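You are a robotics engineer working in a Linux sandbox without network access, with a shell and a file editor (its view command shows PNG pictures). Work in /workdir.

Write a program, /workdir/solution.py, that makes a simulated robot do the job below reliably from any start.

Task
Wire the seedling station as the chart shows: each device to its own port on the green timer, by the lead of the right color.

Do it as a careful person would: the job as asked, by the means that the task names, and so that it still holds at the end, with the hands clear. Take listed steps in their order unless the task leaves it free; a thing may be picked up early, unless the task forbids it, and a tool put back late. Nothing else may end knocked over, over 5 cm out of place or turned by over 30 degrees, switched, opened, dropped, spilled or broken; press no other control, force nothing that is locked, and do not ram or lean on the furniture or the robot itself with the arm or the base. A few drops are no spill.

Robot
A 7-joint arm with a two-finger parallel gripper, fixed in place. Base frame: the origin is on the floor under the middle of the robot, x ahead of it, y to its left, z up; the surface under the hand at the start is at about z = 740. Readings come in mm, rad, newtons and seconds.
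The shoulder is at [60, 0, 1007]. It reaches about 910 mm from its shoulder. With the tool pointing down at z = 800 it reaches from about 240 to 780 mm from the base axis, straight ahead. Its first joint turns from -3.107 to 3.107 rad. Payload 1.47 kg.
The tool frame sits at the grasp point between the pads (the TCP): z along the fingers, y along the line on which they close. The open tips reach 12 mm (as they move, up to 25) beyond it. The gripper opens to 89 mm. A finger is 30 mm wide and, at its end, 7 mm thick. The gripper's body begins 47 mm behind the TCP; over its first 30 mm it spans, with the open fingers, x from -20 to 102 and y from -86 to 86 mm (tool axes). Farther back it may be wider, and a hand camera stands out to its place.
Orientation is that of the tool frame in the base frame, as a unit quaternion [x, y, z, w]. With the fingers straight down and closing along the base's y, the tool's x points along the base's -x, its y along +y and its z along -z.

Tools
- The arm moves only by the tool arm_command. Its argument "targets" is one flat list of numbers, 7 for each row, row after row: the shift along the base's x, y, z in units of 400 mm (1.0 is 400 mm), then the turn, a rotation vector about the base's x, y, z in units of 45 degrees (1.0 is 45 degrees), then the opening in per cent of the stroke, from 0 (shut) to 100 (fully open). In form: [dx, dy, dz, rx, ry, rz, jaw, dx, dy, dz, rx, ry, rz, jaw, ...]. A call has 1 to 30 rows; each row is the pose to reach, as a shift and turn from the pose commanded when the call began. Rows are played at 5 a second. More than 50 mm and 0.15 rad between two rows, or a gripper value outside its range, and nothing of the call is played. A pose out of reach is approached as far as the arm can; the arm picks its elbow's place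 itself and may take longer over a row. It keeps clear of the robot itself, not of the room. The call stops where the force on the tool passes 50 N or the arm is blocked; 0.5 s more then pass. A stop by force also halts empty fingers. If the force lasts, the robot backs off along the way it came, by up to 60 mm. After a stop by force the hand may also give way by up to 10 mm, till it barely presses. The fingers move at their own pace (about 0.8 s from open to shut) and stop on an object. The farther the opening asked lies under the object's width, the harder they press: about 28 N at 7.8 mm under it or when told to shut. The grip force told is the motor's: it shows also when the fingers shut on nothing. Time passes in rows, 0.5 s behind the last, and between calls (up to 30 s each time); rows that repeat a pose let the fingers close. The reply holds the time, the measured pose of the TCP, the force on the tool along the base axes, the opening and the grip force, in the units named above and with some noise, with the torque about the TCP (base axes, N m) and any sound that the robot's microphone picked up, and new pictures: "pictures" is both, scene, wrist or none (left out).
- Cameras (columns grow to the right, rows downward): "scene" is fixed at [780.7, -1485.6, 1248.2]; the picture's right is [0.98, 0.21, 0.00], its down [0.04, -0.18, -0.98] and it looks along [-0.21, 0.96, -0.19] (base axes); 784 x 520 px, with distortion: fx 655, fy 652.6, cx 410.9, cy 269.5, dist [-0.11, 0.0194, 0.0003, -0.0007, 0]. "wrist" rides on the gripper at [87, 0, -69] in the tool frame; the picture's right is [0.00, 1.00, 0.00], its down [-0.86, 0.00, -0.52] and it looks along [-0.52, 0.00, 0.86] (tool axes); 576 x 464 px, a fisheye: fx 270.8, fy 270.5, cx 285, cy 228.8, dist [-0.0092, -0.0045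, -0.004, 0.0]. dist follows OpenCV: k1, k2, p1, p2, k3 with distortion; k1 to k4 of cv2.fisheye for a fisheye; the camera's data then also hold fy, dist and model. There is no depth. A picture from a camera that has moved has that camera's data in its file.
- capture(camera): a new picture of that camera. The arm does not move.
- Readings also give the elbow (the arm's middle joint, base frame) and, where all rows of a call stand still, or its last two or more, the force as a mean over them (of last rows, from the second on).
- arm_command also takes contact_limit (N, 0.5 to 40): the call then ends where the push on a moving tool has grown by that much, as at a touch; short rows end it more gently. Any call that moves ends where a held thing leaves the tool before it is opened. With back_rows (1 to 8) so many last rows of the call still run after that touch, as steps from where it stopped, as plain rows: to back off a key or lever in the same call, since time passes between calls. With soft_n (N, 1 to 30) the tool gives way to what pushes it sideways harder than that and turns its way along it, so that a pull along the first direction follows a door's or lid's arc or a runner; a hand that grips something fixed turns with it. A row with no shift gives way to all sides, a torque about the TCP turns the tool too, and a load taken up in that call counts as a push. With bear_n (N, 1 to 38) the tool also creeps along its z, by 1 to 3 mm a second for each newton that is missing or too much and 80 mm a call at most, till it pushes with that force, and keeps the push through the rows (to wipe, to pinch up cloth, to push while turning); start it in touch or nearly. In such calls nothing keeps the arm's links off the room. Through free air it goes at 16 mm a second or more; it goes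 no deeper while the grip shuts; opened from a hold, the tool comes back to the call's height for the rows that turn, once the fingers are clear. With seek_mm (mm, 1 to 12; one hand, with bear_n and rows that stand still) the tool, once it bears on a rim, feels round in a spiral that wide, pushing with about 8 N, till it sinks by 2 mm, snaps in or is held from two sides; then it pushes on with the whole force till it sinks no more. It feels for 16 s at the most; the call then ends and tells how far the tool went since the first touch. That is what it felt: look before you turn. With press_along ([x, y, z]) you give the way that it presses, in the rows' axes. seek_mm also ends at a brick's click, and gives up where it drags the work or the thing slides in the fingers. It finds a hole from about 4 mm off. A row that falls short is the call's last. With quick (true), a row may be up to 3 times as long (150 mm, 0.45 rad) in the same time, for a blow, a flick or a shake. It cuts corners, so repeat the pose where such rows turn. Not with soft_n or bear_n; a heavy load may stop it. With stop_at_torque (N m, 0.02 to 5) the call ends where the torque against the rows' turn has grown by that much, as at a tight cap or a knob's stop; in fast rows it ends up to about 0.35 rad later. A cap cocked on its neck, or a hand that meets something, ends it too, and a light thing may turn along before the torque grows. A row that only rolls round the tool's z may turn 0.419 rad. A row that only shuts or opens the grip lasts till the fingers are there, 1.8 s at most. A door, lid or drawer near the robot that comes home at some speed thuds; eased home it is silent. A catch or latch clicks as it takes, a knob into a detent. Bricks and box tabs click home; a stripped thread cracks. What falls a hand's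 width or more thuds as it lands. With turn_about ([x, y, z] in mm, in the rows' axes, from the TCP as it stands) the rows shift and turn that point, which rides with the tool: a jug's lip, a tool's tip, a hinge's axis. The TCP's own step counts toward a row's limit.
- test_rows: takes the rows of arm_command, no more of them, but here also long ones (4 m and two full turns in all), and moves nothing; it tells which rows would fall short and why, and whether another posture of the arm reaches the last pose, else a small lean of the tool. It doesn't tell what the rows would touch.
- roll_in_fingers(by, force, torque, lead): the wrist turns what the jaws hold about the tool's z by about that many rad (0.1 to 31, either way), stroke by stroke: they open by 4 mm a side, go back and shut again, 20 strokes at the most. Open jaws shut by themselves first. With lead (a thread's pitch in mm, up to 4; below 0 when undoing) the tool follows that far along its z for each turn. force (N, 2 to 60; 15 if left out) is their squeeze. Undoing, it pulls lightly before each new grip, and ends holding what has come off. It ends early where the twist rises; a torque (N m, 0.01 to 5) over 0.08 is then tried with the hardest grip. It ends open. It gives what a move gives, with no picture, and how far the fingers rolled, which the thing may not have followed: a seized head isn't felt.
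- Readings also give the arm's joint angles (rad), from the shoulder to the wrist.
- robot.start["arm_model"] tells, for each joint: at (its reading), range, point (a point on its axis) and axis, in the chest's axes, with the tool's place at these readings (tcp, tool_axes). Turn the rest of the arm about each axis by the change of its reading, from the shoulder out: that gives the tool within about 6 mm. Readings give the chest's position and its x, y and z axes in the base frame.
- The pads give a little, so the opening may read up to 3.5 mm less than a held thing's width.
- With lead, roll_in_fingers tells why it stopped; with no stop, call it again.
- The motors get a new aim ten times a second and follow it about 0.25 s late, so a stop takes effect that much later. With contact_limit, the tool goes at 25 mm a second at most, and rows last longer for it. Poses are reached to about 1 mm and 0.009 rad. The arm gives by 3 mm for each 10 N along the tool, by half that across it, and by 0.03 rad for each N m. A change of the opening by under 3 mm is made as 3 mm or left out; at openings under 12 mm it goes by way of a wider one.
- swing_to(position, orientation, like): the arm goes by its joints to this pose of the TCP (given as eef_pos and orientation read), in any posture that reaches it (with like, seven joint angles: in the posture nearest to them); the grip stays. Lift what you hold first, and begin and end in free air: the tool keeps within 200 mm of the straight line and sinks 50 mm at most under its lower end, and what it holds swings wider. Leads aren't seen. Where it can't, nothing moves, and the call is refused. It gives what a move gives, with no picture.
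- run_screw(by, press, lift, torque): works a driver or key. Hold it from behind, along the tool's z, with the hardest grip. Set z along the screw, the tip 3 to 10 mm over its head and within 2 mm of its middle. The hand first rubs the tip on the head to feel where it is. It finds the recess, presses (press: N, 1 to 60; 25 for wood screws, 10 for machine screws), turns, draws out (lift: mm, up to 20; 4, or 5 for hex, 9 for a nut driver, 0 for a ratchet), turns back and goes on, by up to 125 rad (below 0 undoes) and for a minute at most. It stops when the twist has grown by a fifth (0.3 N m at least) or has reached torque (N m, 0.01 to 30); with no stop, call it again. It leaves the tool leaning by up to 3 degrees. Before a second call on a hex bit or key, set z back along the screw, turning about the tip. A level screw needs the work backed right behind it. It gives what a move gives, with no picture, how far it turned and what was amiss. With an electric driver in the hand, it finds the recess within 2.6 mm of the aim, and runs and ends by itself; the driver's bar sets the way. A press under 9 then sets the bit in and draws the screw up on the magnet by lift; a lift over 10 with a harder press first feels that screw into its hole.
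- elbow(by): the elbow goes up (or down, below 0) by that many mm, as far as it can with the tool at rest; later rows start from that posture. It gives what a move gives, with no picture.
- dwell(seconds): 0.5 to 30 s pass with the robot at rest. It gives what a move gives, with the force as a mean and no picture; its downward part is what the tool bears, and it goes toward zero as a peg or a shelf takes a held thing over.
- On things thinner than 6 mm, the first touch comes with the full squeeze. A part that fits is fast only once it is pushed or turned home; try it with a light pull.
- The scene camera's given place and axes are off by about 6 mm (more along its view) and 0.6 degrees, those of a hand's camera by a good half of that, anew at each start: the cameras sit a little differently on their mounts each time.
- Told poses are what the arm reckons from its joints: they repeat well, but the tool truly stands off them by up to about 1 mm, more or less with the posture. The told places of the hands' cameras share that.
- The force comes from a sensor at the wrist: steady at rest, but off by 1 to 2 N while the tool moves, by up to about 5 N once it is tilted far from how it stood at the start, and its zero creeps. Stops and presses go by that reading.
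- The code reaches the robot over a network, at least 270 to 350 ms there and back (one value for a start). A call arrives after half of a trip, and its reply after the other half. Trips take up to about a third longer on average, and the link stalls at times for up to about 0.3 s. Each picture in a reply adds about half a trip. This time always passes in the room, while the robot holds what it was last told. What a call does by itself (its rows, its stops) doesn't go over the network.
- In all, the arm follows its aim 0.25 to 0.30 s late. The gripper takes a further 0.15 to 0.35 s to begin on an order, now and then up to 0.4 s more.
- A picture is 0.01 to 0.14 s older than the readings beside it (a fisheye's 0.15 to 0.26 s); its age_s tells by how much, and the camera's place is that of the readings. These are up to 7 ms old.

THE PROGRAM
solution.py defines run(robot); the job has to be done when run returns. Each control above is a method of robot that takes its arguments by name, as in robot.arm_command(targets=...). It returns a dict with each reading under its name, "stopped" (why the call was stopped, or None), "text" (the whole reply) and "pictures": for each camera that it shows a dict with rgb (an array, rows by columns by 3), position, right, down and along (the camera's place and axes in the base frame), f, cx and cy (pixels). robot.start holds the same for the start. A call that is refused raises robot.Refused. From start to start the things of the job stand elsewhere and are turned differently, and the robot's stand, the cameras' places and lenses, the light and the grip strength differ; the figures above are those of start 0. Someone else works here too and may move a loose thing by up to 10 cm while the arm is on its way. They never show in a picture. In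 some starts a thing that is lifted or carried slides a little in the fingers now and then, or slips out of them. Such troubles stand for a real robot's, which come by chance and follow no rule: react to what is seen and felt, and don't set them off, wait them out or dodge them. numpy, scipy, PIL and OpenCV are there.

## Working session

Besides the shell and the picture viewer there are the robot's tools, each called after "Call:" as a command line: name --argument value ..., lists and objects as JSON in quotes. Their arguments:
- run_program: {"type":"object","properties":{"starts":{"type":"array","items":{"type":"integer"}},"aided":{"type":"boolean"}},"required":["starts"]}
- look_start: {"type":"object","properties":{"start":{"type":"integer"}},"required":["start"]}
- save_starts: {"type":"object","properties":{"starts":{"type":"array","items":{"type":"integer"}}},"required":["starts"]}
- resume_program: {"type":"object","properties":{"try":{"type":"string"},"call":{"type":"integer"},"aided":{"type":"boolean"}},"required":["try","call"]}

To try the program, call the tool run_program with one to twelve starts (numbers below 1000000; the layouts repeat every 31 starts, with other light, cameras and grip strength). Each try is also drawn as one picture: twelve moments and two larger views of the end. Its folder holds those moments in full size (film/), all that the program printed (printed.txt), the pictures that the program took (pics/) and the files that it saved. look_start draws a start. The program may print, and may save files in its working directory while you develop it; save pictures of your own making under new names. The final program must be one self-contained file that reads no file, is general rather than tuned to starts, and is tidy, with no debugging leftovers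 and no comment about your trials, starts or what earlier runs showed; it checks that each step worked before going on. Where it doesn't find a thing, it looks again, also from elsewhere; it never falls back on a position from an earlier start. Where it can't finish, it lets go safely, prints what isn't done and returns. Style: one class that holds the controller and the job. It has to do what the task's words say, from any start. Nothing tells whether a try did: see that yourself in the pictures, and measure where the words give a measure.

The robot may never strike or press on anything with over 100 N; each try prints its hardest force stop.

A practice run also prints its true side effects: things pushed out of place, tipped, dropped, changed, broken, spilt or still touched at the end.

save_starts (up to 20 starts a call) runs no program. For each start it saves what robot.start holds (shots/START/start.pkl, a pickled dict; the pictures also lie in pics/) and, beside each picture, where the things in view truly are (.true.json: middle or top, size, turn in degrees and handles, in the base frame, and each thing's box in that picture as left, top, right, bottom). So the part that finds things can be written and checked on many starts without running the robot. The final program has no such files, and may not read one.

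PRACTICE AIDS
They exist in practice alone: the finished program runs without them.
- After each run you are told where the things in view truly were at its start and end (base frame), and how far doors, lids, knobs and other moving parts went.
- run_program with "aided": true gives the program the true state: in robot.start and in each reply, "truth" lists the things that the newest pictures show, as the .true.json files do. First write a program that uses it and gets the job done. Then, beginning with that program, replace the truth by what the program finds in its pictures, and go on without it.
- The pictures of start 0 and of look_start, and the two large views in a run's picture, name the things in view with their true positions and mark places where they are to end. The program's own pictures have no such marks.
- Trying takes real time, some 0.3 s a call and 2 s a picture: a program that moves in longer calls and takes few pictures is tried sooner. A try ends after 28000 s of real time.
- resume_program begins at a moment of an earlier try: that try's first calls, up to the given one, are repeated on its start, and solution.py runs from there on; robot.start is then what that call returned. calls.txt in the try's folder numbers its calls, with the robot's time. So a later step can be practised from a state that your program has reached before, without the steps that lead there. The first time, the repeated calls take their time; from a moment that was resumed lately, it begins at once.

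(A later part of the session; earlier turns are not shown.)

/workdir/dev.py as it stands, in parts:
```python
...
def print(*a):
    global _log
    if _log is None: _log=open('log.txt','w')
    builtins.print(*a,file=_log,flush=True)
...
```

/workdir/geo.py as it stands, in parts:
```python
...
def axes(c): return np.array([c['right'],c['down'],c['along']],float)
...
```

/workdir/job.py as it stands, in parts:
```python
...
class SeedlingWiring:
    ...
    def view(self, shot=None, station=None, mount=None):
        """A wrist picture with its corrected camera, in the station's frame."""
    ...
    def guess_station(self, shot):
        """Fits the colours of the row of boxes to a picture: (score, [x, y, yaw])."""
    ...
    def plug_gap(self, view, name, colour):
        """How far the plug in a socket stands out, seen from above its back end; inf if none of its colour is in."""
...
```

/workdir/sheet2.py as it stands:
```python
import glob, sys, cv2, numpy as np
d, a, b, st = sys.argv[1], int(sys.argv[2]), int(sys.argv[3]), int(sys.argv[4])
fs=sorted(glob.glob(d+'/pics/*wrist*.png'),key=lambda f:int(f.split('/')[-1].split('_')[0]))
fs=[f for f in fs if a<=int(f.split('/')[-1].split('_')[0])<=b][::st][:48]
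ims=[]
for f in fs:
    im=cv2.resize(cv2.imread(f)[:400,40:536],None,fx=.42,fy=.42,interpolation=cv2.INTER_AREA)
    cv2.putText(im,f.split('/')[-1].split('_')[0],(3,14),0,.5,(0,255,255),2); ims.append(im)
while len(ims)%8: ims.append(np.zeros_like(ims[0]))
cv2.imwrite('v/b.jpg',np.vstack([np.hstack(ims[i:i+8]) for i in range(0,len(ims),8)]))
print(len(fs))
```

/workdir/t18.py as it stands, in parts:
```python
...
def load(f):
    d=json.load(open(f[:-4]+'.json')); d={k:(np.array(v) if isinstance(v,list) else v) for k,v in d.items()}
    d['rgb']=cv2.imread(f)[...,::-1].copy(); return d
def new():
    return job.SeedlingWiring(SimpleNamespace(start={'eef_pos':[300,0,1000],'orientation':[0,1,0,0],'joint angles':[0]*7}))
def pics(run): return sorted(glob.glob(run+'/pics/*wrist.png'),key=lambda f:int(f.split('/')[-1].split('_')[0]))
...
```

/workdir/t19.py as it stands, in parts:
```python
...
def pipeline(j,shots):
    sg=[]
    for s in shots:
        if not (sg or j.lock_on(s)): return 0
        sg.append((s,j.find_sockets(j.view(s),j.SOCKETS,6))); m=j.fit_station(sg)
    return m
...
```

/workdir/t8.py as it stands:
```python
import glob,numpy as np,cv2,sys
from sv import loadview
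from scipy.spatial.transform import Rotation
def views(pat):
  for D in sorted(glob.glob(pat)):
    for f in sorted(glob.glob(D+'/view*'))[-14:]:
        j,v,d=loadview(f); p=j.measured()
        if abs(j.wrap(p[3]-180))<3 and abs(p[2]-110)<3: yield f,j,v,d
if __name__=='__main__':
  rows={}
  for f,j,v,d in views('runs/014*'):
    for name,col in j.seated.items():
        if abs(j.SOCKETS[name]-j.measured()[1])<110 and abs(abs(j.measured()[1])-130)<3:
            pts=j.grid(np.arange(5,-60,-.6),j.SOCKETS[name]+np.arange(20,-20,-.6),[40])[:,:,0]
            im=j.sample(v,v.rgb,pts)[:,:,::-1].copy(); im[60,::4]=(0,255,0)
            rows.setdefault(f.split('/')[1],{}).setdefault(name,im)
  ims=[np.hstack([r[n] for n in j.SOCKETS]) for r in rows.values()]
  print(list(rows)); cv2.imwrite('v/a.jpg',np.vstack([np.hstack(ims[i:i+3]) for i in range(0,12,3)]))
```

View /workdir/runs/045_start809/film.png

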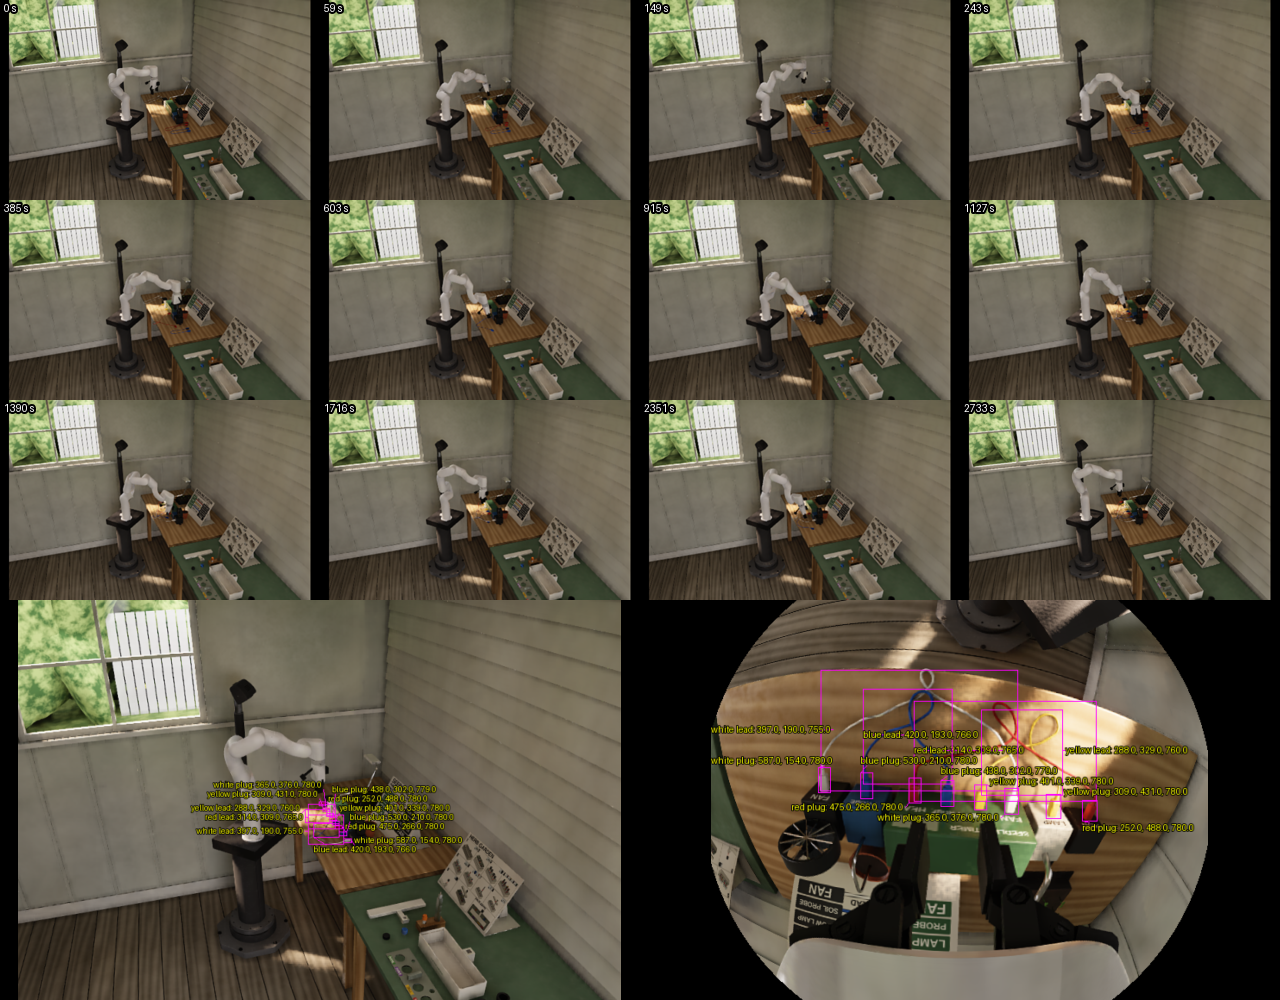

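View /workdir/v/a.jpg

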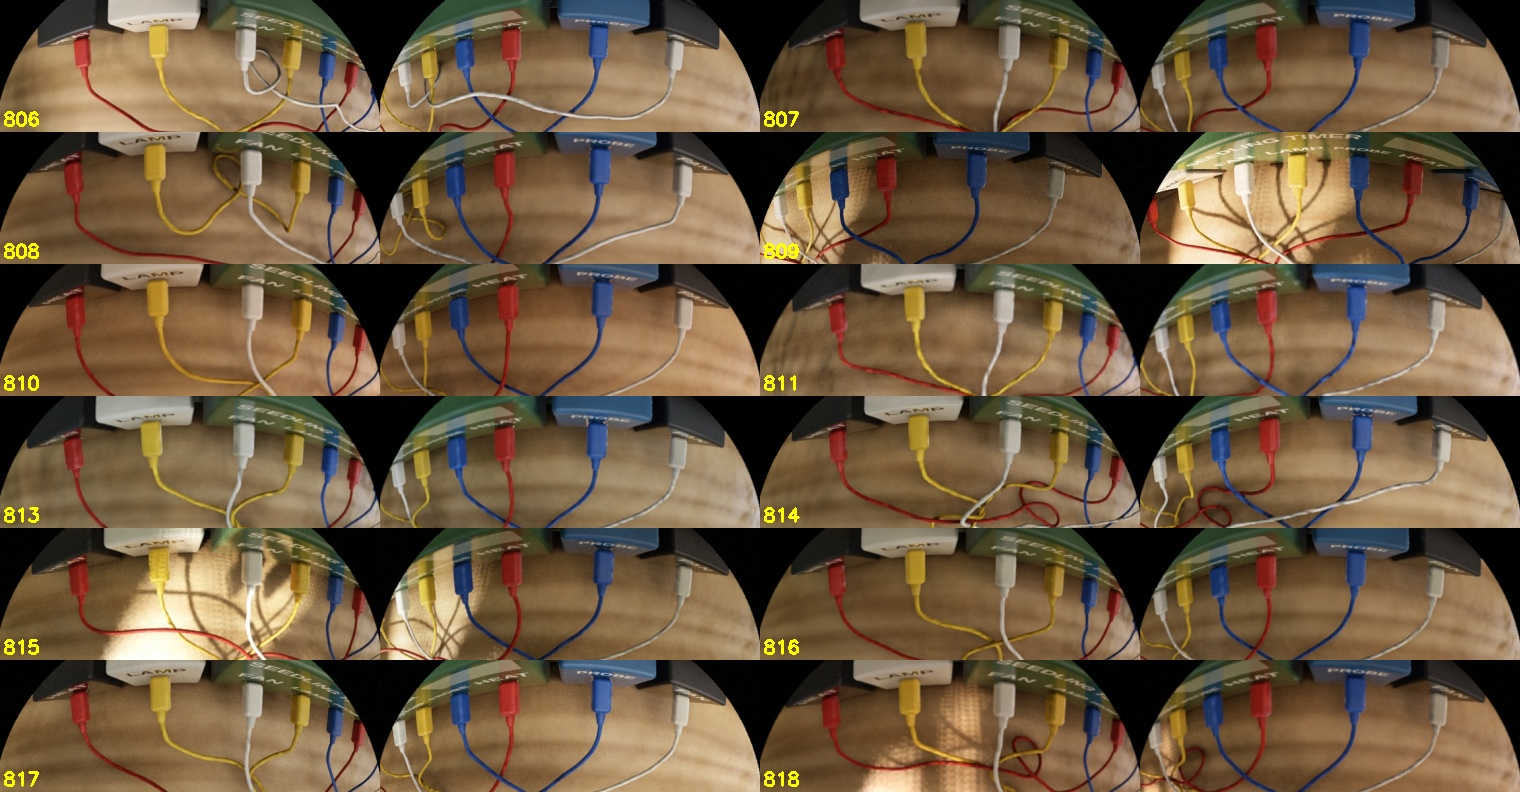

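```bash
cd /workdir; ls runs/045_start809/pics | tr '\n' ' '; python sheet2.py runs/045_start809 0 2000 2
```

```text
000_scene.json 000_scene.png 000_wrist.json 000_wrist.png 001_wrist.json 001_wrist.png 002_wrist.json 002_wrist.png 003_wrist.json 003_wrist.png 005_wrist.json 005_wrist.png 008_wrist.json 008_wrist.png 011_wrist.json 011_wrist.png 014_wrist.json 014_wrist.png 017_wrist.json 017_wrist.png 057_wrist.json 057_wrist.png 058_wrist.json 058_wrist.png 073_wrist.json 073_wrist.png 074_wrist.json 074_wrist.png 1060_wrist.json 1060_wrist.png 112_wrist.json 112_wrist.png 1136_wrist.json 1136_wrist.png 113_wrist.json 113_wrist.png 1145_wrist.json 1145_wrist.png 1146_wrist.json 1146_wrist.png 116_wrist.json 116_wrist.png 1217_wrist.json 1217_wrist.png 1275_wrist.json 1275_wrist.png 1276_wrist.json 1276_wrist.png 1304_wrist.json 1304_wrist.png 1305_wrist.json 1305_wrist.png 1306_wrist.json 1306_wrist.png 1307_wrist.json 1307_wrist.png 1308_wrist.json 1308_wrist.png 1309_wrist.json 1309_wrist.png 1310_wrist.json 1310_wrist.png 1311_wrist.json 1311_wrist.png 1312_wrist.json 1312_wrist.png 135_wrist.json 135_wrist.png 136_wrist.json 136_wrist.png 171_wrist.json 171_wrist.png 174_wrist.json 174_wrist.png 186_wrist.json 186_wrist.png 189_wrist.json 189_wrist.png 234_wrist.json 234_wrist.png 235_wrist.json 235_wrist.png 238_wrist.json 238_wrist.png 288_wrist.json 288_wrist.png 290_wrist.json 290_wrist.png 327_wrist.json 327_wrist.png 330_wrist.json 330_wrist.png 331_wrist.json 331_wrist.png 364_wrist.json 364_wrist.png 365_wrist.json 365_wrist.png 418_wrist.json 418_wrist.png 419_wrist.json 419_wrist.png 420_wrist.json 420_wrist.png 421_wrist.json 421_wrist.png 422_wrist.json 422_wrist.png 424_wrist.json 424_wrist.png 425_wrist.json 425_wrist.png 426_wrist.json 426_wrist.png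 427_wrist.json 427_wrist.png 428_wrist.json 428_wrist.png 501_wrist.json 501_wrist.png 502_wrist.json 502_wrist.png 503_wrist.json 503_wrist.png 504_wrist.json 504_wrist.png 505_wrist.json 505_wrist.png 506_wrist.json 506_wrist.png 507_wrist.json 507_wrist.png 508_wrist.json 508_wrist.png 509_wrist.json 509_wrist.png 510_wrist.json 510_wrist.png 574_wrist.json 574_wrist.png 606_wrist.json 606_wrist.png 608_wrist.json 608_wrist.png 609_wrist.json 609_wrist.png 611_wrist.json 611_wrist.png 613_wrist.json 613_wrist.png 629_wrist.json 629_wrist.png 631_wrist.json 631_wrist.png 712_wrist.json 712_wrist.png 790_wrist.json 790_wrist.png 800_wrist.json 800_wrist.png 801_wrist.json 801_wrist.png 874_wrist.json 874_wrist.png 957_wrist.json 957_wrist.png 41
```

View /workdir/v/b.jpg

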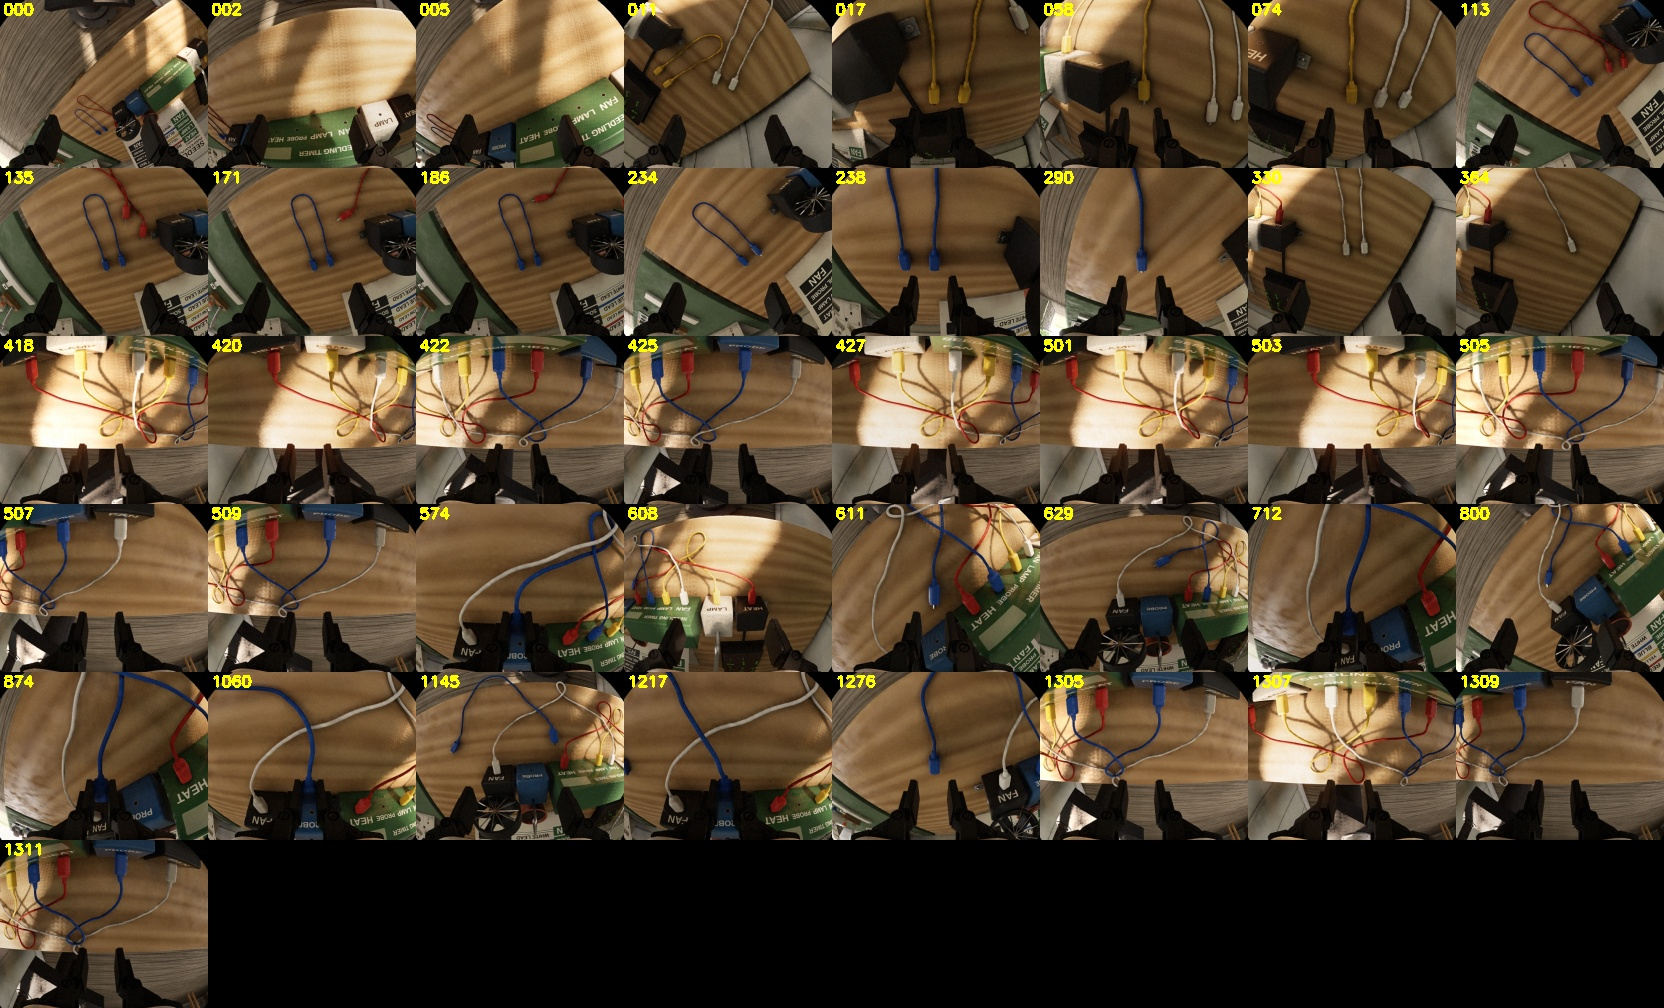

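```bash
cd /workdir; cat build.sh; ls parts; cat devsol.py | head -80; cat res.py | head -60; cat resume633.py | tail -40; cat tp.py | head -40
```

```text
cd /workdir; cat parts/*.py > job.py
00_head.py
10_motion.py
20_camera.py
30_station.py
40_leads.py
50_grips.py
60_handling.py
70_job.py
99_tail.py
import sys; sys.path.insert(0,'/workdir')
import job, dev
def run(robot):
    dev.instrument(job.SeedlingWiring)(robot).work()
import sys,re,glob
# last TRUE line per run + call count
for d in sys.argv[1:]:
    L=open(d+'/log.txt').read()
    print(d[5:],'calls',re.findall(r'#(\d+) ',L)[-1],'takes',L.count('>> take'),'rakes',L.count('>> rake'),'looks',L.count('GRIP'),'pops',L.count('pop'),'thud',L.count('thud'),'NOTDONE' if 'Not done' in L else '')
import sys; sys.path.insert(0,'/workdir')
import numpy as np, job, dev
def run(robot):
    s=dev.instrument(job.SeedlingWiring)(robot)
    s.station=np.array([359.0,331.5,45.0])
    s.seated={n:c for c,ns in s.CHART.items() for n in ns}
    s.pinched=dict.fromkeys(s.seated,False)
    s.jaw=s.reply['opening']
    sg=s.slack_grips
    def g(t,c,e):
        r=list(sg(t,c,e)); dev.print('SLACK',c,(s.on_map(t.colours[c],e)>.6).sum(),'seen',s.on_map(t.seen,e).mean().round(2),e[[0,-1],1],[(x.pose.round().tolist(),round(x.cost,1)) for x in sorted(r,key=lambda x:x.cost)[:3]]); return r
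    s.slack_grips=g
    s.wire_all()
import glob,numpy as np,cv2,time,sys
from sv import loadview
from cs import truth
COL={'red':(0,0,255),'blue':(255,80,0),'yellow':(0,255,255),'white':(255,255,255)}
def draw(j,T,plugs=(),crop=True):
    im=(j.sample(T.view,T.view.rgb,np.dstack([T.points,2+0*T.points[...,0]]))[:,:,::-1]*0.0).astype(np.float32); im[T.seen]=50
    for c,m in T.colours.items(): im=im*(1-m[...,None])+m[...,None]*np.array(COL[c])
    im=im.astype(np.uint8); raw=j.sample(T.view,T.view.rgb,np.dstack([T.points,2+0*T.points[...,0]]))[:,:,::-1].astype(np.uint8)
    for p in plugs:
        d=j.outline(T.eye,p.place,T.points); im[abs(d)<.5]=(0,255,0)
    both=[x[::-1,::-1] for x in (raw,im)]
    return both
if __name__=='__main__':
  res=[];ims=[];t0=time.time()
  for D in sorted(glob.glob('runs/00[78]*')):
    for k,f in enumerate(sorted(glob.glob(D+'/view*'))[-4:]):
        j,v,d=loadview(f); T=j.map_table(v); T.view=v; tr=truth(j,d); allp=[]
        for c in j.CHART:
            P=j.find_plugs(T,c); allp+=P; used=set()
            for p in P:
                cand=[(np.hypot(*(t[1][:2]-p.place[:2])),i) for i,t in enumerate(tr) if t[0]==c]
                if cand and min(cand)[0]<15:
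                    t=tr[min(cand)[1]]; used.add(min(cand)[1]); e=p.place[:2]-t[1][:2]; a=j.heading(t[2])
                    r=[e@a,e@[-a[1],a[0]],j.wrap(p.place[2]-t[2]),p.match,p.sure,p.tail]; res.append(r)
                    if abs(r[0])> 4 or abs(r[1])>4 or abs(r[2])>8 or p.match<.7: print('BAD',f,c,np.round(r,2),t[1].round())
                else: print('FALSE',f,c,p.place.round(),round(p.match,2),round(p.tail,2))
            for i,t in enumerate(tr):
                if t[0]==c and i not in used and j.in_sight(v,t[1][None])[0]: print('MISS',f,c,t[1].round())
        if k%2==0:
            s=slice(0,400) if v.eye[1]>0 else slice(-400,None)
            im=draw(j,T,allp)[1][:,s].copy(); cv2.putText(im,D.split('start')[1],(3,18),0,.6,(0,255,255),1); ims.append(cv2.resize(im,None,fx=.7,fy=.7,interpolation=cv2.INTER_AREA))
  res=np.array(res); print(len(res),time.time()-t0)
  for q in (0,5,50,95,100): print(q,np.percentile(res,q,axis=0))
  cv2.imwrite('v/a.jpg',np.vstack([np.hstack(ims[i:i+8]) for i in range(0,32,8)]))
```

```bash
cd /workdir; cat runs/045_start809/pics/418_wrist.json; echo; cat sv.py; cat dev.py; for f in t1[4-9].py t20.py; do echo "=== $f"; head -30 $f; done | head -200; grep -l plug_gap *.py; nproc
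```

```text
{"position": [319.1, 401.5, 939.0], "right": [0.7084, -0.7058, -0.0028], "down": [-0.6009, -0.6053, 0.522], "along": [-0.3701, -0.3682, -0.8529], "f": 270.8, "cx": 285.0, "cy": 228.8, "fy": 270.5, "dist": [-0.0092, -0.0045, -0.004, 0.0], "model": "fisheye", "age_s": 0.188}
import pickle,glob,sys,numpy as np,cv2,job
from types import SimpleNamespace
def loadview(f):
    d=pickle.load(open(f,'rb'))
    j=job.SeedlingWiring(SimpleNamespace(start=d['reply']))
    j.station,j.mount,j.jaw,j.seated=d['station'],d['mount'],d['jaw'],d['seated']
    j.reply=dict(d['reply'],pictures={'wrist':d['shot']})
    return j,j.view(),d
if __name__=='__main__':
    ims=[]
    for D in sorted(glob.glob('runs/00[78]*')):
        fs=sorted(glob.glob(D+'/view*'))
        for f in (fs[-4],fs[-2]):
            j,v,d=loadview(f)
            s=np.sign(v.eye[1]); vs=np.arange(640,180,-1.6) if s>0 else np.arange(-180,-640,-1.6)
            im=j.sample(v,v.rgb,j.grid(np.arange(290,-240,-1.6),vs,[8])[:,:,0])[:,:,::-1].copy()
            cv2.putText(im,D.split('start')[1],(3,18),0,.6,(0,255,255),1); ims.append(im)
    cv2.imwrite('v/a.jpg',np.vstack([np.hstack(ims[i:i+8]) for i in range(0,32,8)]))
import pickle, time, builtins, numpy as np
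_log=None
def print(*a):
    global _log
    if _log is None: _log=open('log.txt','w')
    builtins.print(*a,file=_log,flush=True)
class Spy:
    """Logs each call of the robot."""
    def __init__(s,robot):
        s._r=robot; s.start=robot.start; s.Refused=robot.Refused; s.n=0; s.log=[]
    def __getattr__(s,name):
        f=getattr(s._r,name)
        def g(**k):
            o=f(**k); s.n+=1
            extra=[l for l in o['text'].split('\n') if not l.startswith(('chest','elbow','joints allow','t:','eef_pos','orientation','force','mean force','torque','opening','finger_force','joint angles'))]
            job=getattr(s,'job',None)
            if 'eef_pos' in o and job is not None:
                from scipy.spatial.transform import Rotation
                m=job.to_pose(np.array(o['eef_pos']),Rotation.from_quat(o['orientation'])); m[3]=job.wrap(m[3])
                F=job.station_frame()[1].inv().apply(o.get('mean force',o['force']))
                if o.get('pictures') and o.get('truth'):
                    org,fr=job.station_frame()
                    extra.append('TRUE '+' '.join(f"{t['name'][0]}{np.round(fr.inv().apply(np.array(t['centre'])-org)).astype(int).tolist()}/{job.wrap(t['yaw']+90-job.station[2]):.0f}/{t.get('tilt')}".replace(' ','') for t in o['truth'] if t['name'].endswith('plug')))
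                print(f"  #{s.n} {name[:4]} t={o['t']} at={m.round(1).tolist()} F={F.round(1).tolist()} w={o['opening']} q137={o['joint angles'][0]:.1f},{o['joint angles'][2]:.1f},{o['joint angles'][6]:.1f}",'PIC' if o.get('pictures') else '',' | '.join(x[:250] for x in extra))
            else: print(f'  #{s.n} {name}',o['text'][:300])
            return o
        return g
def instrument(cls):
    import sys; sys.modules[cls.__module__].print=print
    class Dev(cls):
        def __init__(s,robot):
            spy=Spy(robot); super().__init__(spy); spy.job=s; s._seen=set(); s._keep=[]
        def view(s,shot=None,station=None,mount=None):
            v=super().view(shot,station,mount)
            if station is None and id(v.shot) not in s._seen:
                s._seen.add(id(v.shot)); s._keep.append(v.shot)
                d=dict(shot=v.shot,station=s.station.copy(),mount=s.mount.copy(),jaw=s.jaw,truth=s.reply.get('truth'),seated=dict(s.seated),pose=s.measured(),reply={k:x for k,x in s.reply.items() if k!='pictures'})
                pickle.dump(d,open(f'view_{s.robot.n:04d}.pkl','wb'))
            return v
        def choose_grip(s,table,colour,*a,**k):
            t=time.process_time(); g=super().choose_grip(table,colour,*a,**k)
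            print('GRIP',colour,'->',g and (colour,g.kind,g.pose.round(1).tolist(),g.jaw,'cost %.1f'%g.cost,'plug',g.plug.place.round(1).tolist(),'m%.2f s%.2f'%(g.plug.match,getattr(g.plug,'sure',0)))+((round(g.leash),'to',g.way[-1][[0,1,3]].round().tolist()) if g.way else ()),'cpu %.1f'%(time.process_time()-t),[p.place.round().tolist()+[round(float(p.match),2)] for p in s.plugs]); return g
    def wrap(name):
        f=getattr(cls,name)
        def g(s,*a,**k):
            print('>>',name); r=f(s,*a,**k); print('<<',name,r.clicked if name=='push_home' else r if isinstance(r,(bool,np.bool_,str,list,dict)) else ''); return r
        setattr(Dev,name,g)
    for n in ('find_station','take','rake','plug_in','push_home','lay_aside','grip_anew','set_down','inspect','reseat','insert','hoist','unplug','free_loose_end','draw_in_slack'):
        if hasattr(cls,n): wrap(n)
    return Dev
=== t14.py
import sys,re,glob,numpy as np
res=[]
for d in sorted(glob.glob('runs/01[0-9]_*')+glob.glob('runs/02*')):
    try: L=open(d+'/log.txt').read().split('\n')
    except: continue
    on=False
    for l in L:
        m=re.search(r'#(\d+) arm_ .*at=(\[.*?\]) F=(\[.*?\]) w=(\S+)',l)
        if m and not on: pre=eval(m[3])
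        if l.startswith('>> push_home'): rows=[];on=True
        elif l.startswith('<< push_home'):
            on=False; R=np.array(rows); k=np.flatnonzero(R[:,3])
            if len(k) and k[0]>1:
                k=k[0]; res.append((round(R[k,0]-R[k-1,0],1),round(R[k,1]-R[k-1,1]),round(R[k,1]),round(R[k,0]-R[1,0],1),d[5:],int(R[k,2])))
        elif on and m: rows.append((eval(m[2])[0],pre[0]-eval(m[3])[0],int(m[1]),'snap' in l))
res.sort(); print(len(res)); print(*res[:22],sep='\n'); print(np.percentile([r[0] for r in res],[10,25,50,75,90]))
=== t15.py
import pickle, numpy as np, job
from types import SimpleNamespace
d=pickle.load(open('runs/025_start109/view_0199.pkl','rb'))
r=SimpleNamespace(start=d['reply'])
j=job.SeedlingWiring(r); j.station=d['station']; j.mount=d['mount']; j.seated=d['seated']; j.jaw=d['jaw']; j.last_seen['red']=np.array([142,-272.])
start=j.aim(); print(start.round(1), j.clearance(start,51))
for lo in j.lookouts('red'):
    goal=j.wound(lo); print('goal',goal.round(0), j.clearance(goal,51).round(1))
    print([round(float(j.room_along([start,*w],51)),1) for w in j.routes(start,goal,(110,170,230),None)])
    w=j.route(goal,(110,170,230)); print(np.round(w))
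=== t16.py
import pickle, glob, numpy as np, job, sys
from types import SimpleNamespace
from multiprocessing import Pool
def one(f):
    d=pickle.load(open(f,'rb'))
    if 'reply' not in d or d['pose'][2]>110 or d['pose'][0]<-40 or d['jaw']==0 and d['reply']['opening']>5: return None
    j=job.SeedlingWiring(SimpleNamespace(start=d['reply'])); j.station=d['station']; j.mount=d['mount']; j.seated=d['seated']; j.jaw=d['jaw']
    start=j.aim(); c=j.clearance(start,max(j.jaw,d['reply']['opening']))
    if c>25: return None
    j.last_seen['red']=start[:2]
    return f,start.round(0).tolist(),round(float(c),1),[round(float(j.route(j.wound(lo),(110,170,230))[0]),1) for lo in list(j.lookouts('red'))[:4]]
if __name__=='__main__':
    fs=sorted(glob.glob('runs/02[3-5]*/view_*.pkl'))
    with Pool(4) as p: out=[o for o in p.map(one,fs,20) if o]
    print(len(fs),len(out))
    for o in out:
        if min(o[3])<5: print(o)
=== t17.py
import pickle, glob, re, numpy as np, job, sys
from types import SimpleNamespace
n=0
for run in sorted(glob.glob('runs/02[2-5]*')):
    fs=sorted(glob.glob(run+'/view_*.pkl'))
    if not fs: continue
    d=pickle.load(open(fs[-1],'rb'))
    if 'reply' not in d: continue
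    j=job.SeedlingWiring(SimpleNamespace(start=d['reply'])); j.station=d['station']; j.mount=d['mount']
    for l in open(run+'/log.txt'):
        m=re.match(r"GRIP \w+ -> \('\w+', '(\w+)', (\[[^]]*\]), ([0-9.]+)",l)
        if m:
            n+=1
            g=SimpleNamespace(pose=np.array(eval(m[2])),jaw=float(m[3]))
            if not j.has_exit(g): print(run,l[:150].strip())
print(n)
=== t18.py
import glob, json, sys, cv2, numpy as np, job
from types import SimpleNamespace
def load(f):
    d=json.load(open(f[:-4]+'.json')); d={k:(np.array(v) if isinstance(v,list) else v) for k,v in d.items()}
    d['rgb']=cv2.imread(f)[...,::-1].copy(); return d
def new():
    return job.SeedlingWiring(SimpleNamespace(start={'eef_pos':[300,0,1000],'orientation':[0,1,0,0],'joint angles':[0]*7}))
def pics(run): return sorted(glob.glob(run+'/pics/*wrist.png'),key=lambda f:int(f.split('/')[-1].split('_')[0]))
if __name__=='__main__':
    j=new(); tiles=[]
    for f in pics(sys.argv[1]):
        s=load(f); sc,g=j.guess_station(s)
        if sc>6 and s['position'][2]>950: j.station=g
        v=j.view(s); fo=j.find_sockets(v,j.SOCKETS,14)
        print(f[-13:],round(s['position'][2]),round(sc,1),g.round(1),list(fo))
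        if len(tiles)<3 and s['position'][2]<950:
            t=np.arange(-20,20,.25)
            tiles.append(np.hstack([j.sample(v,v.rgb,j.grid([0],x-t,40-t)[0].transpose(1,0,2).copy()) for x in j.SOCKETS.values()]))
    cv2.imwrite('v/a.jpg',np.clip(np.vstack(tiles)[...,::-1]*1.6,0,255))
=== t19.py
import glob, sys, time, numpy as np
from multiprocessing import Pool
from t18 import *
def pipeline(j,shots):
    sg=[]
    for s in shots:
        if not (sg or j.lock_on(s)): return 0
        sg.append((s,j.find_sockets(j.view(s),j.SOCKETS,6))); m=j.fit_station(sg)
    return m
def one(run):
    fs=pics(run)
    if len(fs)<6: return None
    S=[load(f) for f in fs[:6]]; j=new()
    s0,g0=j.guess_station(S[0]); s1,g1=j.guess_station(S[1])
    j.station=g1.copy(); t=time.process_time(); m=pipeline(j,S[2:6]); t=time.process_time()-t; ref=j.station.copy()
    rng=np.random.default_rng(int(run.split('start')[1])); k=new(); k.station=ref+rng.uniform(-1,1,3)*[20,20,8]
    m2=pipeline(k,S[2:6])
    return run[5:],s0,s1,g0-ref,g1-ref,m,m2,abs(k.station-ref).max(),t
if __name__=='__main__':
    runs=sorted(glob.glob('runs/02[4-9]*')+glob.glob('runs/03*'))
    with Pool(2) as p: out=[o for o in p.map(one,runs) if o]
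    print(len(out),'cpu',np.median([o[8] for o in out]),'min matched',sorted(o[5] for o in out)[:8])
    print('scores',np.sort([o[1] for o in out])[:8].round(1),np.sort([o[2] for o in out])[:8].round(1))
    print('overview err pct',np.percentile([abs(o[4]) for o in out],[50,90,100],axis=0).round(1).tolist())
    for o in out:
        if o[5]<14 or o[6]<12 or o[7]>1: print(o[0],round(o[1],1),round(o[2],1),o[4].round(1),o[5],o[6],round(o[7],1))
=== t20.py
import glob, pickle, numpy as np
from t18 import *
j=new(); res={}
for d in glob.glob('shots/*'):
    n=int(d.split('/')[1]); s=pickle.load(open(d+'/start.pkl','rb'))['pictures']['wrist']
    res[n]=j.guess_station(s)
ref={}
for k in range(31):
    ref[k]=max((res[n] for n in res if n%31==k),key=lambda r:r[0])[1]
rows=sorted((round(float(sc),1),n,(g-ref[n%31]).round(0).tolist()) for n,(sc,g) in res.items())
print(len(rows)); print(*rows[:9],sep='\n'); print('big err',[r for r in rows if max(map(abs,r[2]))>20])
# pictures without the station: what do false fits score?
import os
low=[]
for run in sorted(glob.glob('runs/031*'))[:4]:
    for f in pics(run)[6:]:
        s=load(f); sc,g=j.guess_station(s); e=g-ref[int(run.split('start')[1])%31]
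        if abs(e[:2]).max()>45 or abs(e[2])>15: low.append(round(float(sc),1))
print('false fits',sorted(low)[-10:],len(low))
job.py
solution.py
solution_v10.py
solution_v11.py
solution_v12.py
solution_v13.py
solution_v9.py
t9.py
2
```

```bash
cd /workdir; grep -h -i "gap" runs/*/log.txt 2>/dev/null | head -40; ls runs | sed 's/_.*//' | sort | uniq -c | tr '\n' ';'
```

```text
      1 002;      1 004;      1 005;      1 006;      4 007;     12 008;      4 009;      1 010;      6 011;      8 012;      1 013;     12 014;     12 015;      1 016;      1 017;      1 018;      1 019;     12 020;      1 021;      1 022;      1 023;     12 024;     12 025;     12 026;     12 027;     12 028;      6 029;     12 030;     12 031;      3 035;     12 036;     12 037;      7 038;      1 039;      1 040;     12 041;     12 042;      1 043;     12 044;     12 045;
```

```bash
cd /workdir; cat t9.py; cat > g0.py <<'EOF'
import glob, pickle, os, numpy as np
from multiprocessing import Pool
from t18 import *
from t19 import pipeline
def one(run):
    fs=pics(run)
    if len(fs)<8: return None
    S=[load(f) for f in fs[:6]]; j=new()
    s1,g1=j.guess_station(S[1]); j.station=g1.copy()
    if pipeline(j,S[2:6])<12: return None
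    out=[]
    for f in fs[6:]:
        d=json.load(open(f[:-4]+'.json')); d={k:(np.array(v) if isinstance(v,list) else v) for k,v in d.items()}; d['rgb']=None
        v=j.view(d)
        if abs(v.eye[0]+31)<8 and abs(v.eye[2]-199)<8 and v.axes[2][0]<-.45: out.append((f,float(v.eye[1])))
    return run,j.station,j.mount,out
if __name__=='__main__':
    old=pickle.load(open('insp.pkl','rb')) if os.path.exists('insp.pkl') else []
    have={o[0] for o in old}
    runs=[r for r in sorted(glob.glob('runs/02[4-9]*')+glob.glob('runs/0[3-9]*')) if r not in have]
    with Pool(2) as p: out=old+[o for o in p.map(one,runs) if o]
    pickle.dump(out,open('insp.pkl','wb'))
    print(len(out),sum(len(o[3]) for o in out))
    print([(o[0][5:],len(o[3])) for o in out if len(o[3])!=2])
EOF
time python g0.py
```

```text
import numpy as np,cv2,sys
from t8 import views
rows=[]
for f,j,v,d in views('runs/014*'):
    pv=j.measured()[1]
    out=[]
    for name,col in j.seated.items():
        if abs(j.SOCKETS[name]-pv)<110:
            us, vs = np.arange(-100.0, -7), np.arange(-60.0, 61)
            points = j.grid(us, j.SOCKETS[name] + vs, [40.])[:, :, 0]
            mask = j.colour_masks(v, points, np.ones(points.shape[:2], bool))[col]
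            pres=mask[(us > -28) & (us < -14)][:, abs(vs) < 8].mean()
            out.append(f"{name[-5:]}:{pres:.2f}/{j.plug_gap(v,name,col):.1f}")
    if abs(abs(pv)-130)<3: print(f.split('/')[1][4:],round(pv),' '.join(out))
Still running in the background as job /tmp/bash_jobs.1000/94f54fc6385c (pid 16828).
```

```bash
cd /workdir; J=/tmp/bash_jobs.1000/94f54fc6385c; ls $J; cat $J/rc 2>/dev/null; tail -5 $J/stdout; cat $J/stderr; ps aux | grep g0.py | head
```

```text
pid
rc
stderr
stdout
waiter
0
            pres=mask[(us > -28) & (us < -14)][:, abs(vs) < 8].mean()
            out.append(f"{name[-5:]}:{pres:.2f}/{j.plug_gap(v,name,col):.1f}")
    if abs(abs(pv)-130)<3: print(f.split('/')[1][4:],round(pv),' '.join(out))
173 412
[('024_start38', 0), ('024_start47', 6), ('024_start66', 6), ('024_start69', 4), ('024_start78', 4), ('025_start100', 4), ('025_start38', 1), ('025_start41', 3), ('026_start205', 4), ('027_start212', 3), ('027_start216', 4), ('028_start227', 4), ('028_start230', 3), ('028_start264', 9), ('029_start357', 3), ('029_start388', 3), ('030_start402', 20), ('030_start407', 3), ('030_start410', 4), ('031_start413', 0), ('031_start416', 0), ('035_start1024', 0), ('035_start1032', 0), ('035_start416', 0), ('037_start512', 3), ('038_start529', 4), ('039_start529', 0), ('041_start620', 1), ('041_start627', 3), ('041_start629', 0), ('042_start634', 5), ('044_start738', 1), ('045_start806', 0), ('045_start809', 29)]

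real	12m33.508s
user	24m49.827s
sys	0m0.906s
agent    16864  0.0  0.0   4320  2684 ?        S    02:42   0:00 grep g0.py
```

```bash
cd /workdir; cat > g1.py <<'EOF'
import pickle, sys, numpy as np
from t18 import *
data=pickle.load(open('insp.pkl','rb'))
COL={n:c for c,ns in job.SeedlingWiring.CHART.items() for n in ns}
rows=[]
for run,st,mo,fs in data:
    j=new(); j.station,j.mount=st,mo
    for f,pv in fs:
        v=j.view(load(f))
        for n,x in j.SOCKETS.items():
            if abs(x-pv)<110: rows.append((run,f,pv,n,j.plug_gap(v,n,COL[n])))
pickle.dump(rows,open('gaps.pkl','wb'))
g=np.array([r[4] for r in rows]); print(len(g),np.percentile(g[np.isfinite(g)],[1,5,25,50,75,95,99]).round(1),np.isinf(g).sum())
for r in rows:
    if r[4]>2.5: print(r[1][5:].replace('/pics',''),round(r[2]),r[3],round(r[4],1))
EOF
python g1.py
```

```text
1592 [-3.7 -2.2 -0.9 -0.2  0.6  2.6  3.6] 42
024_start47/670_wrist.png 130 heat mat inf
024_start47/1119_wrist.png 130 heat mat inf
024_start47/1510_wrist.png 130 heat mat inf
024_start66/309_wrist.png -131 timer PROBE inf
024_start66/309_wrist.png -131 soil probe inf
024_start66/332_wrist.png -130 timer PROBE inf
024_start66/332_wrist.png -130 soil probe inf
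024_start66/355_wrist.png -130 timer PROBE inf
024_start66/355_wrist.png -130 soil probe inf
024_start69/484_wrist.png -132 timer PROBE inf
024_start78/413_wrist.png 134 heat mat inf
025_start100/423_wrist.png -134 timer HEAT inf
025_start41/543_wrist.png 129 grow lamp 5.4
026_start200/373_wrist.png -129 soil probe 3.1
027_start212/404_wrist.png 131 grow lamp 2.7
027_start216/325_wrist.png 132 timer FAN inf
028_start227/487_wrist.png 131 heat mat inf
028_start227/488_wrist.png -128 timer HEAT inf
028_start230/436_wrist.png 130 timer FAN inf
028_start264/581_wrist.png -129 timer HEAT inf
028_start264/582_wrist.png -46 timer HEAT inf
028_start264/583_wrist.png -126 timer HEAT inf
028_start264/584_wrist.png 5 timer HEAT inf
028_start264/933_wrist.png -129 timer HEAT inf
028_start264/1092_wrist.png -129 timer HEAT inf
029_start357/520_wrist.png 131 grow lamp 4.3
029_start388/538_wrist.png 128 grow lamp inf
030_start402/329_wrist.png 128 timer LAMP 2.5
030_start402/330_wrist.png -132 timer PROBE 2.7
030_start402/330_wrist.png -132 timer HEAT 3.3
030_start402/330_wrist.png -132 soil probe 3.7
030_start402/330_wrist.png -132 fan 4.4
030_start402/331_wrist.png 55 timer LAMP 3.9
030_start402/332_wrist.png -50 timer LAMP 3.0
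030_start402/332_wrist.png -50 timer PROBE 2.5
030_start402/332_wrist.png -50 timer HEAT 2.7
030_start402/333_wrist.png -129 timer PROBE 2.7
030_start402/333_wrist.png -129 soil probe 3.6
030_start402/333_wrist.png -129 fan 3.6
030_start402/334_wrist.png 2 timer PROBE 2.9
030_start402/334_wrist.png 2 timer HEAT 2.7
030_start402/335_wrist.png -209 soil probe 3.8
030_start402/335_wrist.png -209 fan 4.6
030_start402/397_wrist.png 128 timer LAMP 2.6
030_start402/398_wrist.png -132 timer PROBE 2.6
030_start402/398_wrist.png -132 soil probe 3.7
030_start402/398_wrist.png -132 fan 4.5
030_start402/400_wrist.png 55 timer LAMP 4.1
030_start402/401_wrist.png 3 timer LAMP 2.9
030_start402/401_wrist.png 3 timer PROBE 2.6
030_start402/402_wrist.png -50 timer LAMP 3.6
030_start402/402_wrist.png -50 timer PROBE 2.6
030_start402/402_wrist.png -50 timer HEAT 2.8
030_start402/402_wrist.png -50 soil probe 2.9
030_start402/403_wrist.png -129 soil probe 3.2
030_start402/403_wrist.png -129 fan 4.0
030_start402/404_wrist.png -208 fan 4.6
030_start402/426_wrist.png -131 timer HEAT 3.1
030_start402/426_wrist.png -131 soil probe 3.4
030_start402/426_wrist.png -131 fan 3.9
030_start402/427_wrist.png 2 timer PROBE 3.1
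030_start402/428_wrist.png -49 timer PROBE 2.7
030_start402/428_wrist.png -49 timer HEAT 3.1
030_start402/428_wrist.png -49 soil probe 2.6
030_start402/429_wrist.png -130 timer PROBE 2.7
030_start402/429_wrist.png -130 soil probe 3.8
030_start402/429_wrist.png -130 fan 3.2
030_start402/430_wrist.png -208 soil probe 2.7
030_start402/430_wrist.png -208 fan 4.4
030_start407/444_wrist.png 129 timer FAN 2.7
030_start410/440_wrist.png 132 heat mat inf
030_start410/441_wrist.png -130 timer HEAT inf
037_start512/558_wrist.png 131 grow lamp 3.1
038_start529/1198_wrist.png 131 heat mat inf
041_start627/402_wrist.png -132 timer PROBE 2.7
042_start634/372_wrist.png 127 timer FAN inf
042_start634/372_wrist.png 127 timer LAMP inf
042_start634/375_wrist.png 184 timer FAN inf
042_start634/376_wrist.png 53 timer LAMP inf
042_start634/376_wrist.png 53 timer PROBE inf
045_start809/418_wrist.png 130 heat mat 2.8
045_start809/418_wrist.png 130 grow lamp inf
045_start809/418_wrist.png 130 timer FAN inf
045_start809/418_wrist.png 130 timer LAMP 2.5
045_start809/419_wrist.png -131 soil probe 3.3
045_start809/420_wrist.png 188 heat mat 2.6
045_start809/420_wrist.png 188 grow lamp 2.9
045_start809/421_wrist.png 55 grow lamp 2.8
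045_start809/421_wrist.png 55 timer FAN 3.2
045_start809/421_wrist.png 55 timer LAMP 2.5
045_start809/421_wrist.png 55 timer PROBE 2.9
045_start809/422_wrist.png -48 soil probe 3.0
045_start809/424_wrist.png 266 heat mat 3.0
045_start809/425_wrist.png -129 soil probe 3.5
045_start809/426_wrist.png 5 timer FAN 2.9
045_start809/426_wrist.png 5 timer HEAT 3.1
045_start809/427_wrist.png 108 grow lamp inf
045_start809/427_wrist.png 108 timer FAN 2.6
045_start809/428_wrist.png -207 soil probe 2.6
045_start809/501_wrist.png 130 heat mat 2.6
045_start809/501_wrist.png 130 grow lamp inf
045_start809/501_wrist.png 130 timer FAN inf
045_start809/502_wrist.png -130 soil probe 3.6
045_start809/503_wrist.png 187 grow lamp 3.2
045_start809/503_wrist.png 187 timer FAN inf
045_start809/504_wrist.png 56 grow lamp 2.9
045_start809/504_wrist.png 56 timer FAN 2.9
045_start809/504_wrist.png 56 timer PROBE 3.0
045_start809/505_wrist.png -48 timer HEAT 2.9
045_start809/505_wrist.png -48 soil probe 3.3
045_start809/506_wrist.png 4 timer FAN 3.2
045_start809/506_wrist.png 4 timer HEAT 3.2
045_start809/507_wrist.png -207 soil probe 3.0
045_start809/508_wrist.png 266 heat mat 2.6
045_start809/509_wrist.png -128 soil probe 3.1
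045_start809/510_wrist.png 108 grow lamp inf
045_start809/510_wrist.png 108 timer FAN 2.9
045_start809/1304_wrist.png 130 grow lamp inf
045_start809/1304_wrist.png 130 timer FAN inf
045_start809/1305_wrist.png -131 timer PROBE 3.2
045_start809/1305_wrist.png -131 soil probe 2.7
045_start809/1306_wrist.png 187 heat mat 2.8
045_start809/1306_wrist.png 187 grow lamp 3.1
045_start809/1306_wrist.png 187 timer FAN inf
045_start809/1307_wrist.png 55 timer FAN 2.7
045_start809/1307_wrist.png 55 timer PROBE 3.6
045_start809/1308_wrist.png -48 timer PROBE 3.5
045_start809/1308_wrist.png -48 soil probe 3.0
045_start809/1310_wrist.png 108 grow lamp inf
045_start809/1311_wrist.png -128 timer PROBE 2.7
045_start809/1312_wrist.png 4 timer FAN 2.9
045_start809/1312_wrist.png 4 timer PROBE 3.5
045_start809/1312_wrist.png 4 timer HEAT 3.2
```

```bash
cd /workdir; cat > g2.py <<'EOF'
import pickle, numpy as np, collections
rows=pickle.load(open('gaps.pkl','rb'))
by=collections.defaultdict(list)
for r in rows: by[r[0]].append(r)
med=[];rel=[]
for run,rs in by.items():
    fs=sorted({r[1] for r in rs},key=lambda f:int(f.split('/')[-1].split('_')[0]))[:2]
    g=[r for r in rs if r[1] in fs]
    fin=[r[4] for r in g if np.isfinite(r[4])]
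    if len(fin)<4: continue
    m=np.median(fin); med.append((round(m,1),run[5:]))
    rel+=[(round(r[4]-m,1),round(r[4],1),r[1][5:],r[3]) for r in g if np.isfinite(r[4])]
med.sort(); rel.sort()
print(len(med),med[:8],med[-12:]); print(np.percentile([r[0] for r in rel],[0,1,5,25,50,75,95,99,100])); print(*rel[-14:],sep='\n')
EOF
python g2.py; cp devsol.py solution.py
```

```text
164 [(np.float32(-3.7), '037_start520'), (np.float32(-3.4), '037_start513'), (np.float32(-2.9), '037_start523'), (np.float32(-2.7), '041_start624'), (np.float32(-2.4), '038_start524'), (np.float32(-1.9), '027_start219'), (np.float32(-1.9), '041_start621'), (np.float32(-1.8), '042_start642')] [(np.float32(0.7), '036_start504'), (np.float32(1.0), '024_start74'), (np.float32(1.0), '029_start295'), (np.float32(1.1), '041_start627'), (np.float32(1.2), '030_start411'), (np.float32(1.3), '027_start212'), (np.float32(1.3), '030_start410'), (np.float32(1.6), '025_start97'), (np.float32(1.6), '030_start407'), (np.float32(2.1), '026_start200'), (np.float32(2.5), '045_start809'), (np.float32(2.6), '030_start402')]
[-3.79999995 -2.         -1.29999995 -0.40000001  0.          0.40000001
  1.20000005  1.79999995  6.5       ]
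(np.float32(1.8), np.float32(0.9), '024_start47/pics/670_wrist.png', 'timer FAN')
(np.float32(1.8), np.float32(1.3), '028_start230/pics/436_wrist.png', 'grow lamp')
(np.float32(1.8), np.float32(1.8), '026_start203/pics/387_wrist.png', 'grow lamp')
(np.float32(1.8), np.float32(1.9), '031_start414/pics/381_wrist.png', 'heat mat')
(np.float32(1.9), np.float32(0.7), '026_start210/pics/386_wrist.png', 'timer FAN')
(np.float32(2.0), np.float32(0.2), '041_start621/pics/356_wrist.png', 'soil probe')
(np.float32(2.1), np.float32(0.7), '036_start505/pics/651_wrist.png', 'timer FAN')
(np.float32(2.1), np.float32(0.9), '027_start223/pics/357_wrist.png', 'timer FAN')
(np.float32(2.3), np.float32(1.0), '042_start637/pics/376_wrist.png', 'timer FAN')
(np.float32(2.3), np.float32(1.4), '024_start41/pics/401_wrist.png', 'timer FAN')
(np.float32(2.5), np.float32(3.1), '037_start512/pics/558_wrist.png', 'grow lamp')
(np.float32(3.2), np.float32(2.5), '025_start109/pics/556_wrist.png', 'grow lamp')
(np.float32(4.7), np.float32(4.3), '029_start357/pics/520_wrist.png', 'grow lamp')
(np.float32(6.5), np.float32(5.4), '025_start41/pics/543_wrist.png', 'grow lamp')
```

Call:
run_program --starts '[809]' --aided true

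```text
start 809: the program ran to its end; ended at 1261 s after 514 calls; force stops 0; side effects: none; picture: runs/046_start809/film.png
truly, at the start (base frame, mm): red lead middle [628.0, 85.0, 743.0]; red plug middle [716.0, 216.0, 748.0], turned -73.0 degrees; red plug middle [730.0, 170.0, 748.0], turned -73.0 degrees; yellow lead middle [218.0, 594.0, 743.0]; yellow plug middle [304.0, 669.0, 748.0], turned -61.0 degrees; yellow plug middle [327.0, 627.0, 748.0], turned -61.0 degrees; blue lead middle [698.0, 20.0, 743.0]; blue plug middle [767.0, 112.0, 748.0], turned -49.0 degrees; blue plug middle [798.0, 75.0, 748.0], turned -49.0 degrees; white lead middle [83.0, 522.0, 742.0]; white plug middle [115.0, 672.0, 748.0], turned -21.0 degrees; white plug middle [160.0, 655.0, 748.0], turned -21.0 degrees
truly, at the end (base frame, mm): red lead middle [322.0, 312.0, 763.0]; red plug middle [252.0, 488.0, 780.0], turned -45.0 degrees; red plug middle [474.0, 266.0, 780.0], turned -46.0 degrees; yellow lead middle [288.0, 329.0, 759.0]; yellow plug middle [401.0, 339.0, 780.0], turned -46.0 degrees; yellow plug middle [309.0, 431.0, 780.0], turned -43.0 degrees; blue lead middle [419.0, 190.0, 759.0]; blue plug middle [531.0, 210.0, 780.0], turned -45.0 degrees; blue plug middle [438.0, 302.0, 780.0], turned -44.0 degrees; white lead middle [391.0, 193.0, 758.0]; white plug middle [587.0, 154.0, 780.0], turned -46.0 degrees; white plug middle [364.0, 375.0, 780.0], turned -45.0 degrees
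```

```bash
cd /workdir; cp solution_v13.py solution.py; ls -d runs/046*; python res.py runs/046*; grep -E "^(>>|<<) (inspect|reseat|unplug|insert|hoist|free|lay|grip_anew)" runs/046*/log.txt | tr '\n' ';' | cut -c1-3000
```

```text
runs/046_start809
046_start809 calls 514 takes 11 rakes 0 looks 22 pops 4 thud 0 
>> insert;<< insert True;>> insert;<< insert True;>> insert;<< insert True;>> insert;<< insert True;>> insert;<< insert False;>> lay_aside;<< lay_aside True;>> grip_anew;<< grip_anew True;>> insert;<< insert True;>> insert;<< insert True;>> insert;<< insert True;>> insert;<< insert True;>> inspect;>> reseat;>> unplug;<< unplug True;>> insert;<< insert True;<< reseat ;>> reseat;>> unplug;<< unplug True;>> insert;<< insert True;<< reseat ;<< inspect False;>> inspect;>> reseat;>> unplug;<< unplug True;>> insert;<< insert True;<< reseat ;<< inspect False;>> inspect;>> reseat;>> unplug;<< unplug True;>> insert;<< insert True;<< reseat ;<< inspect False;
```

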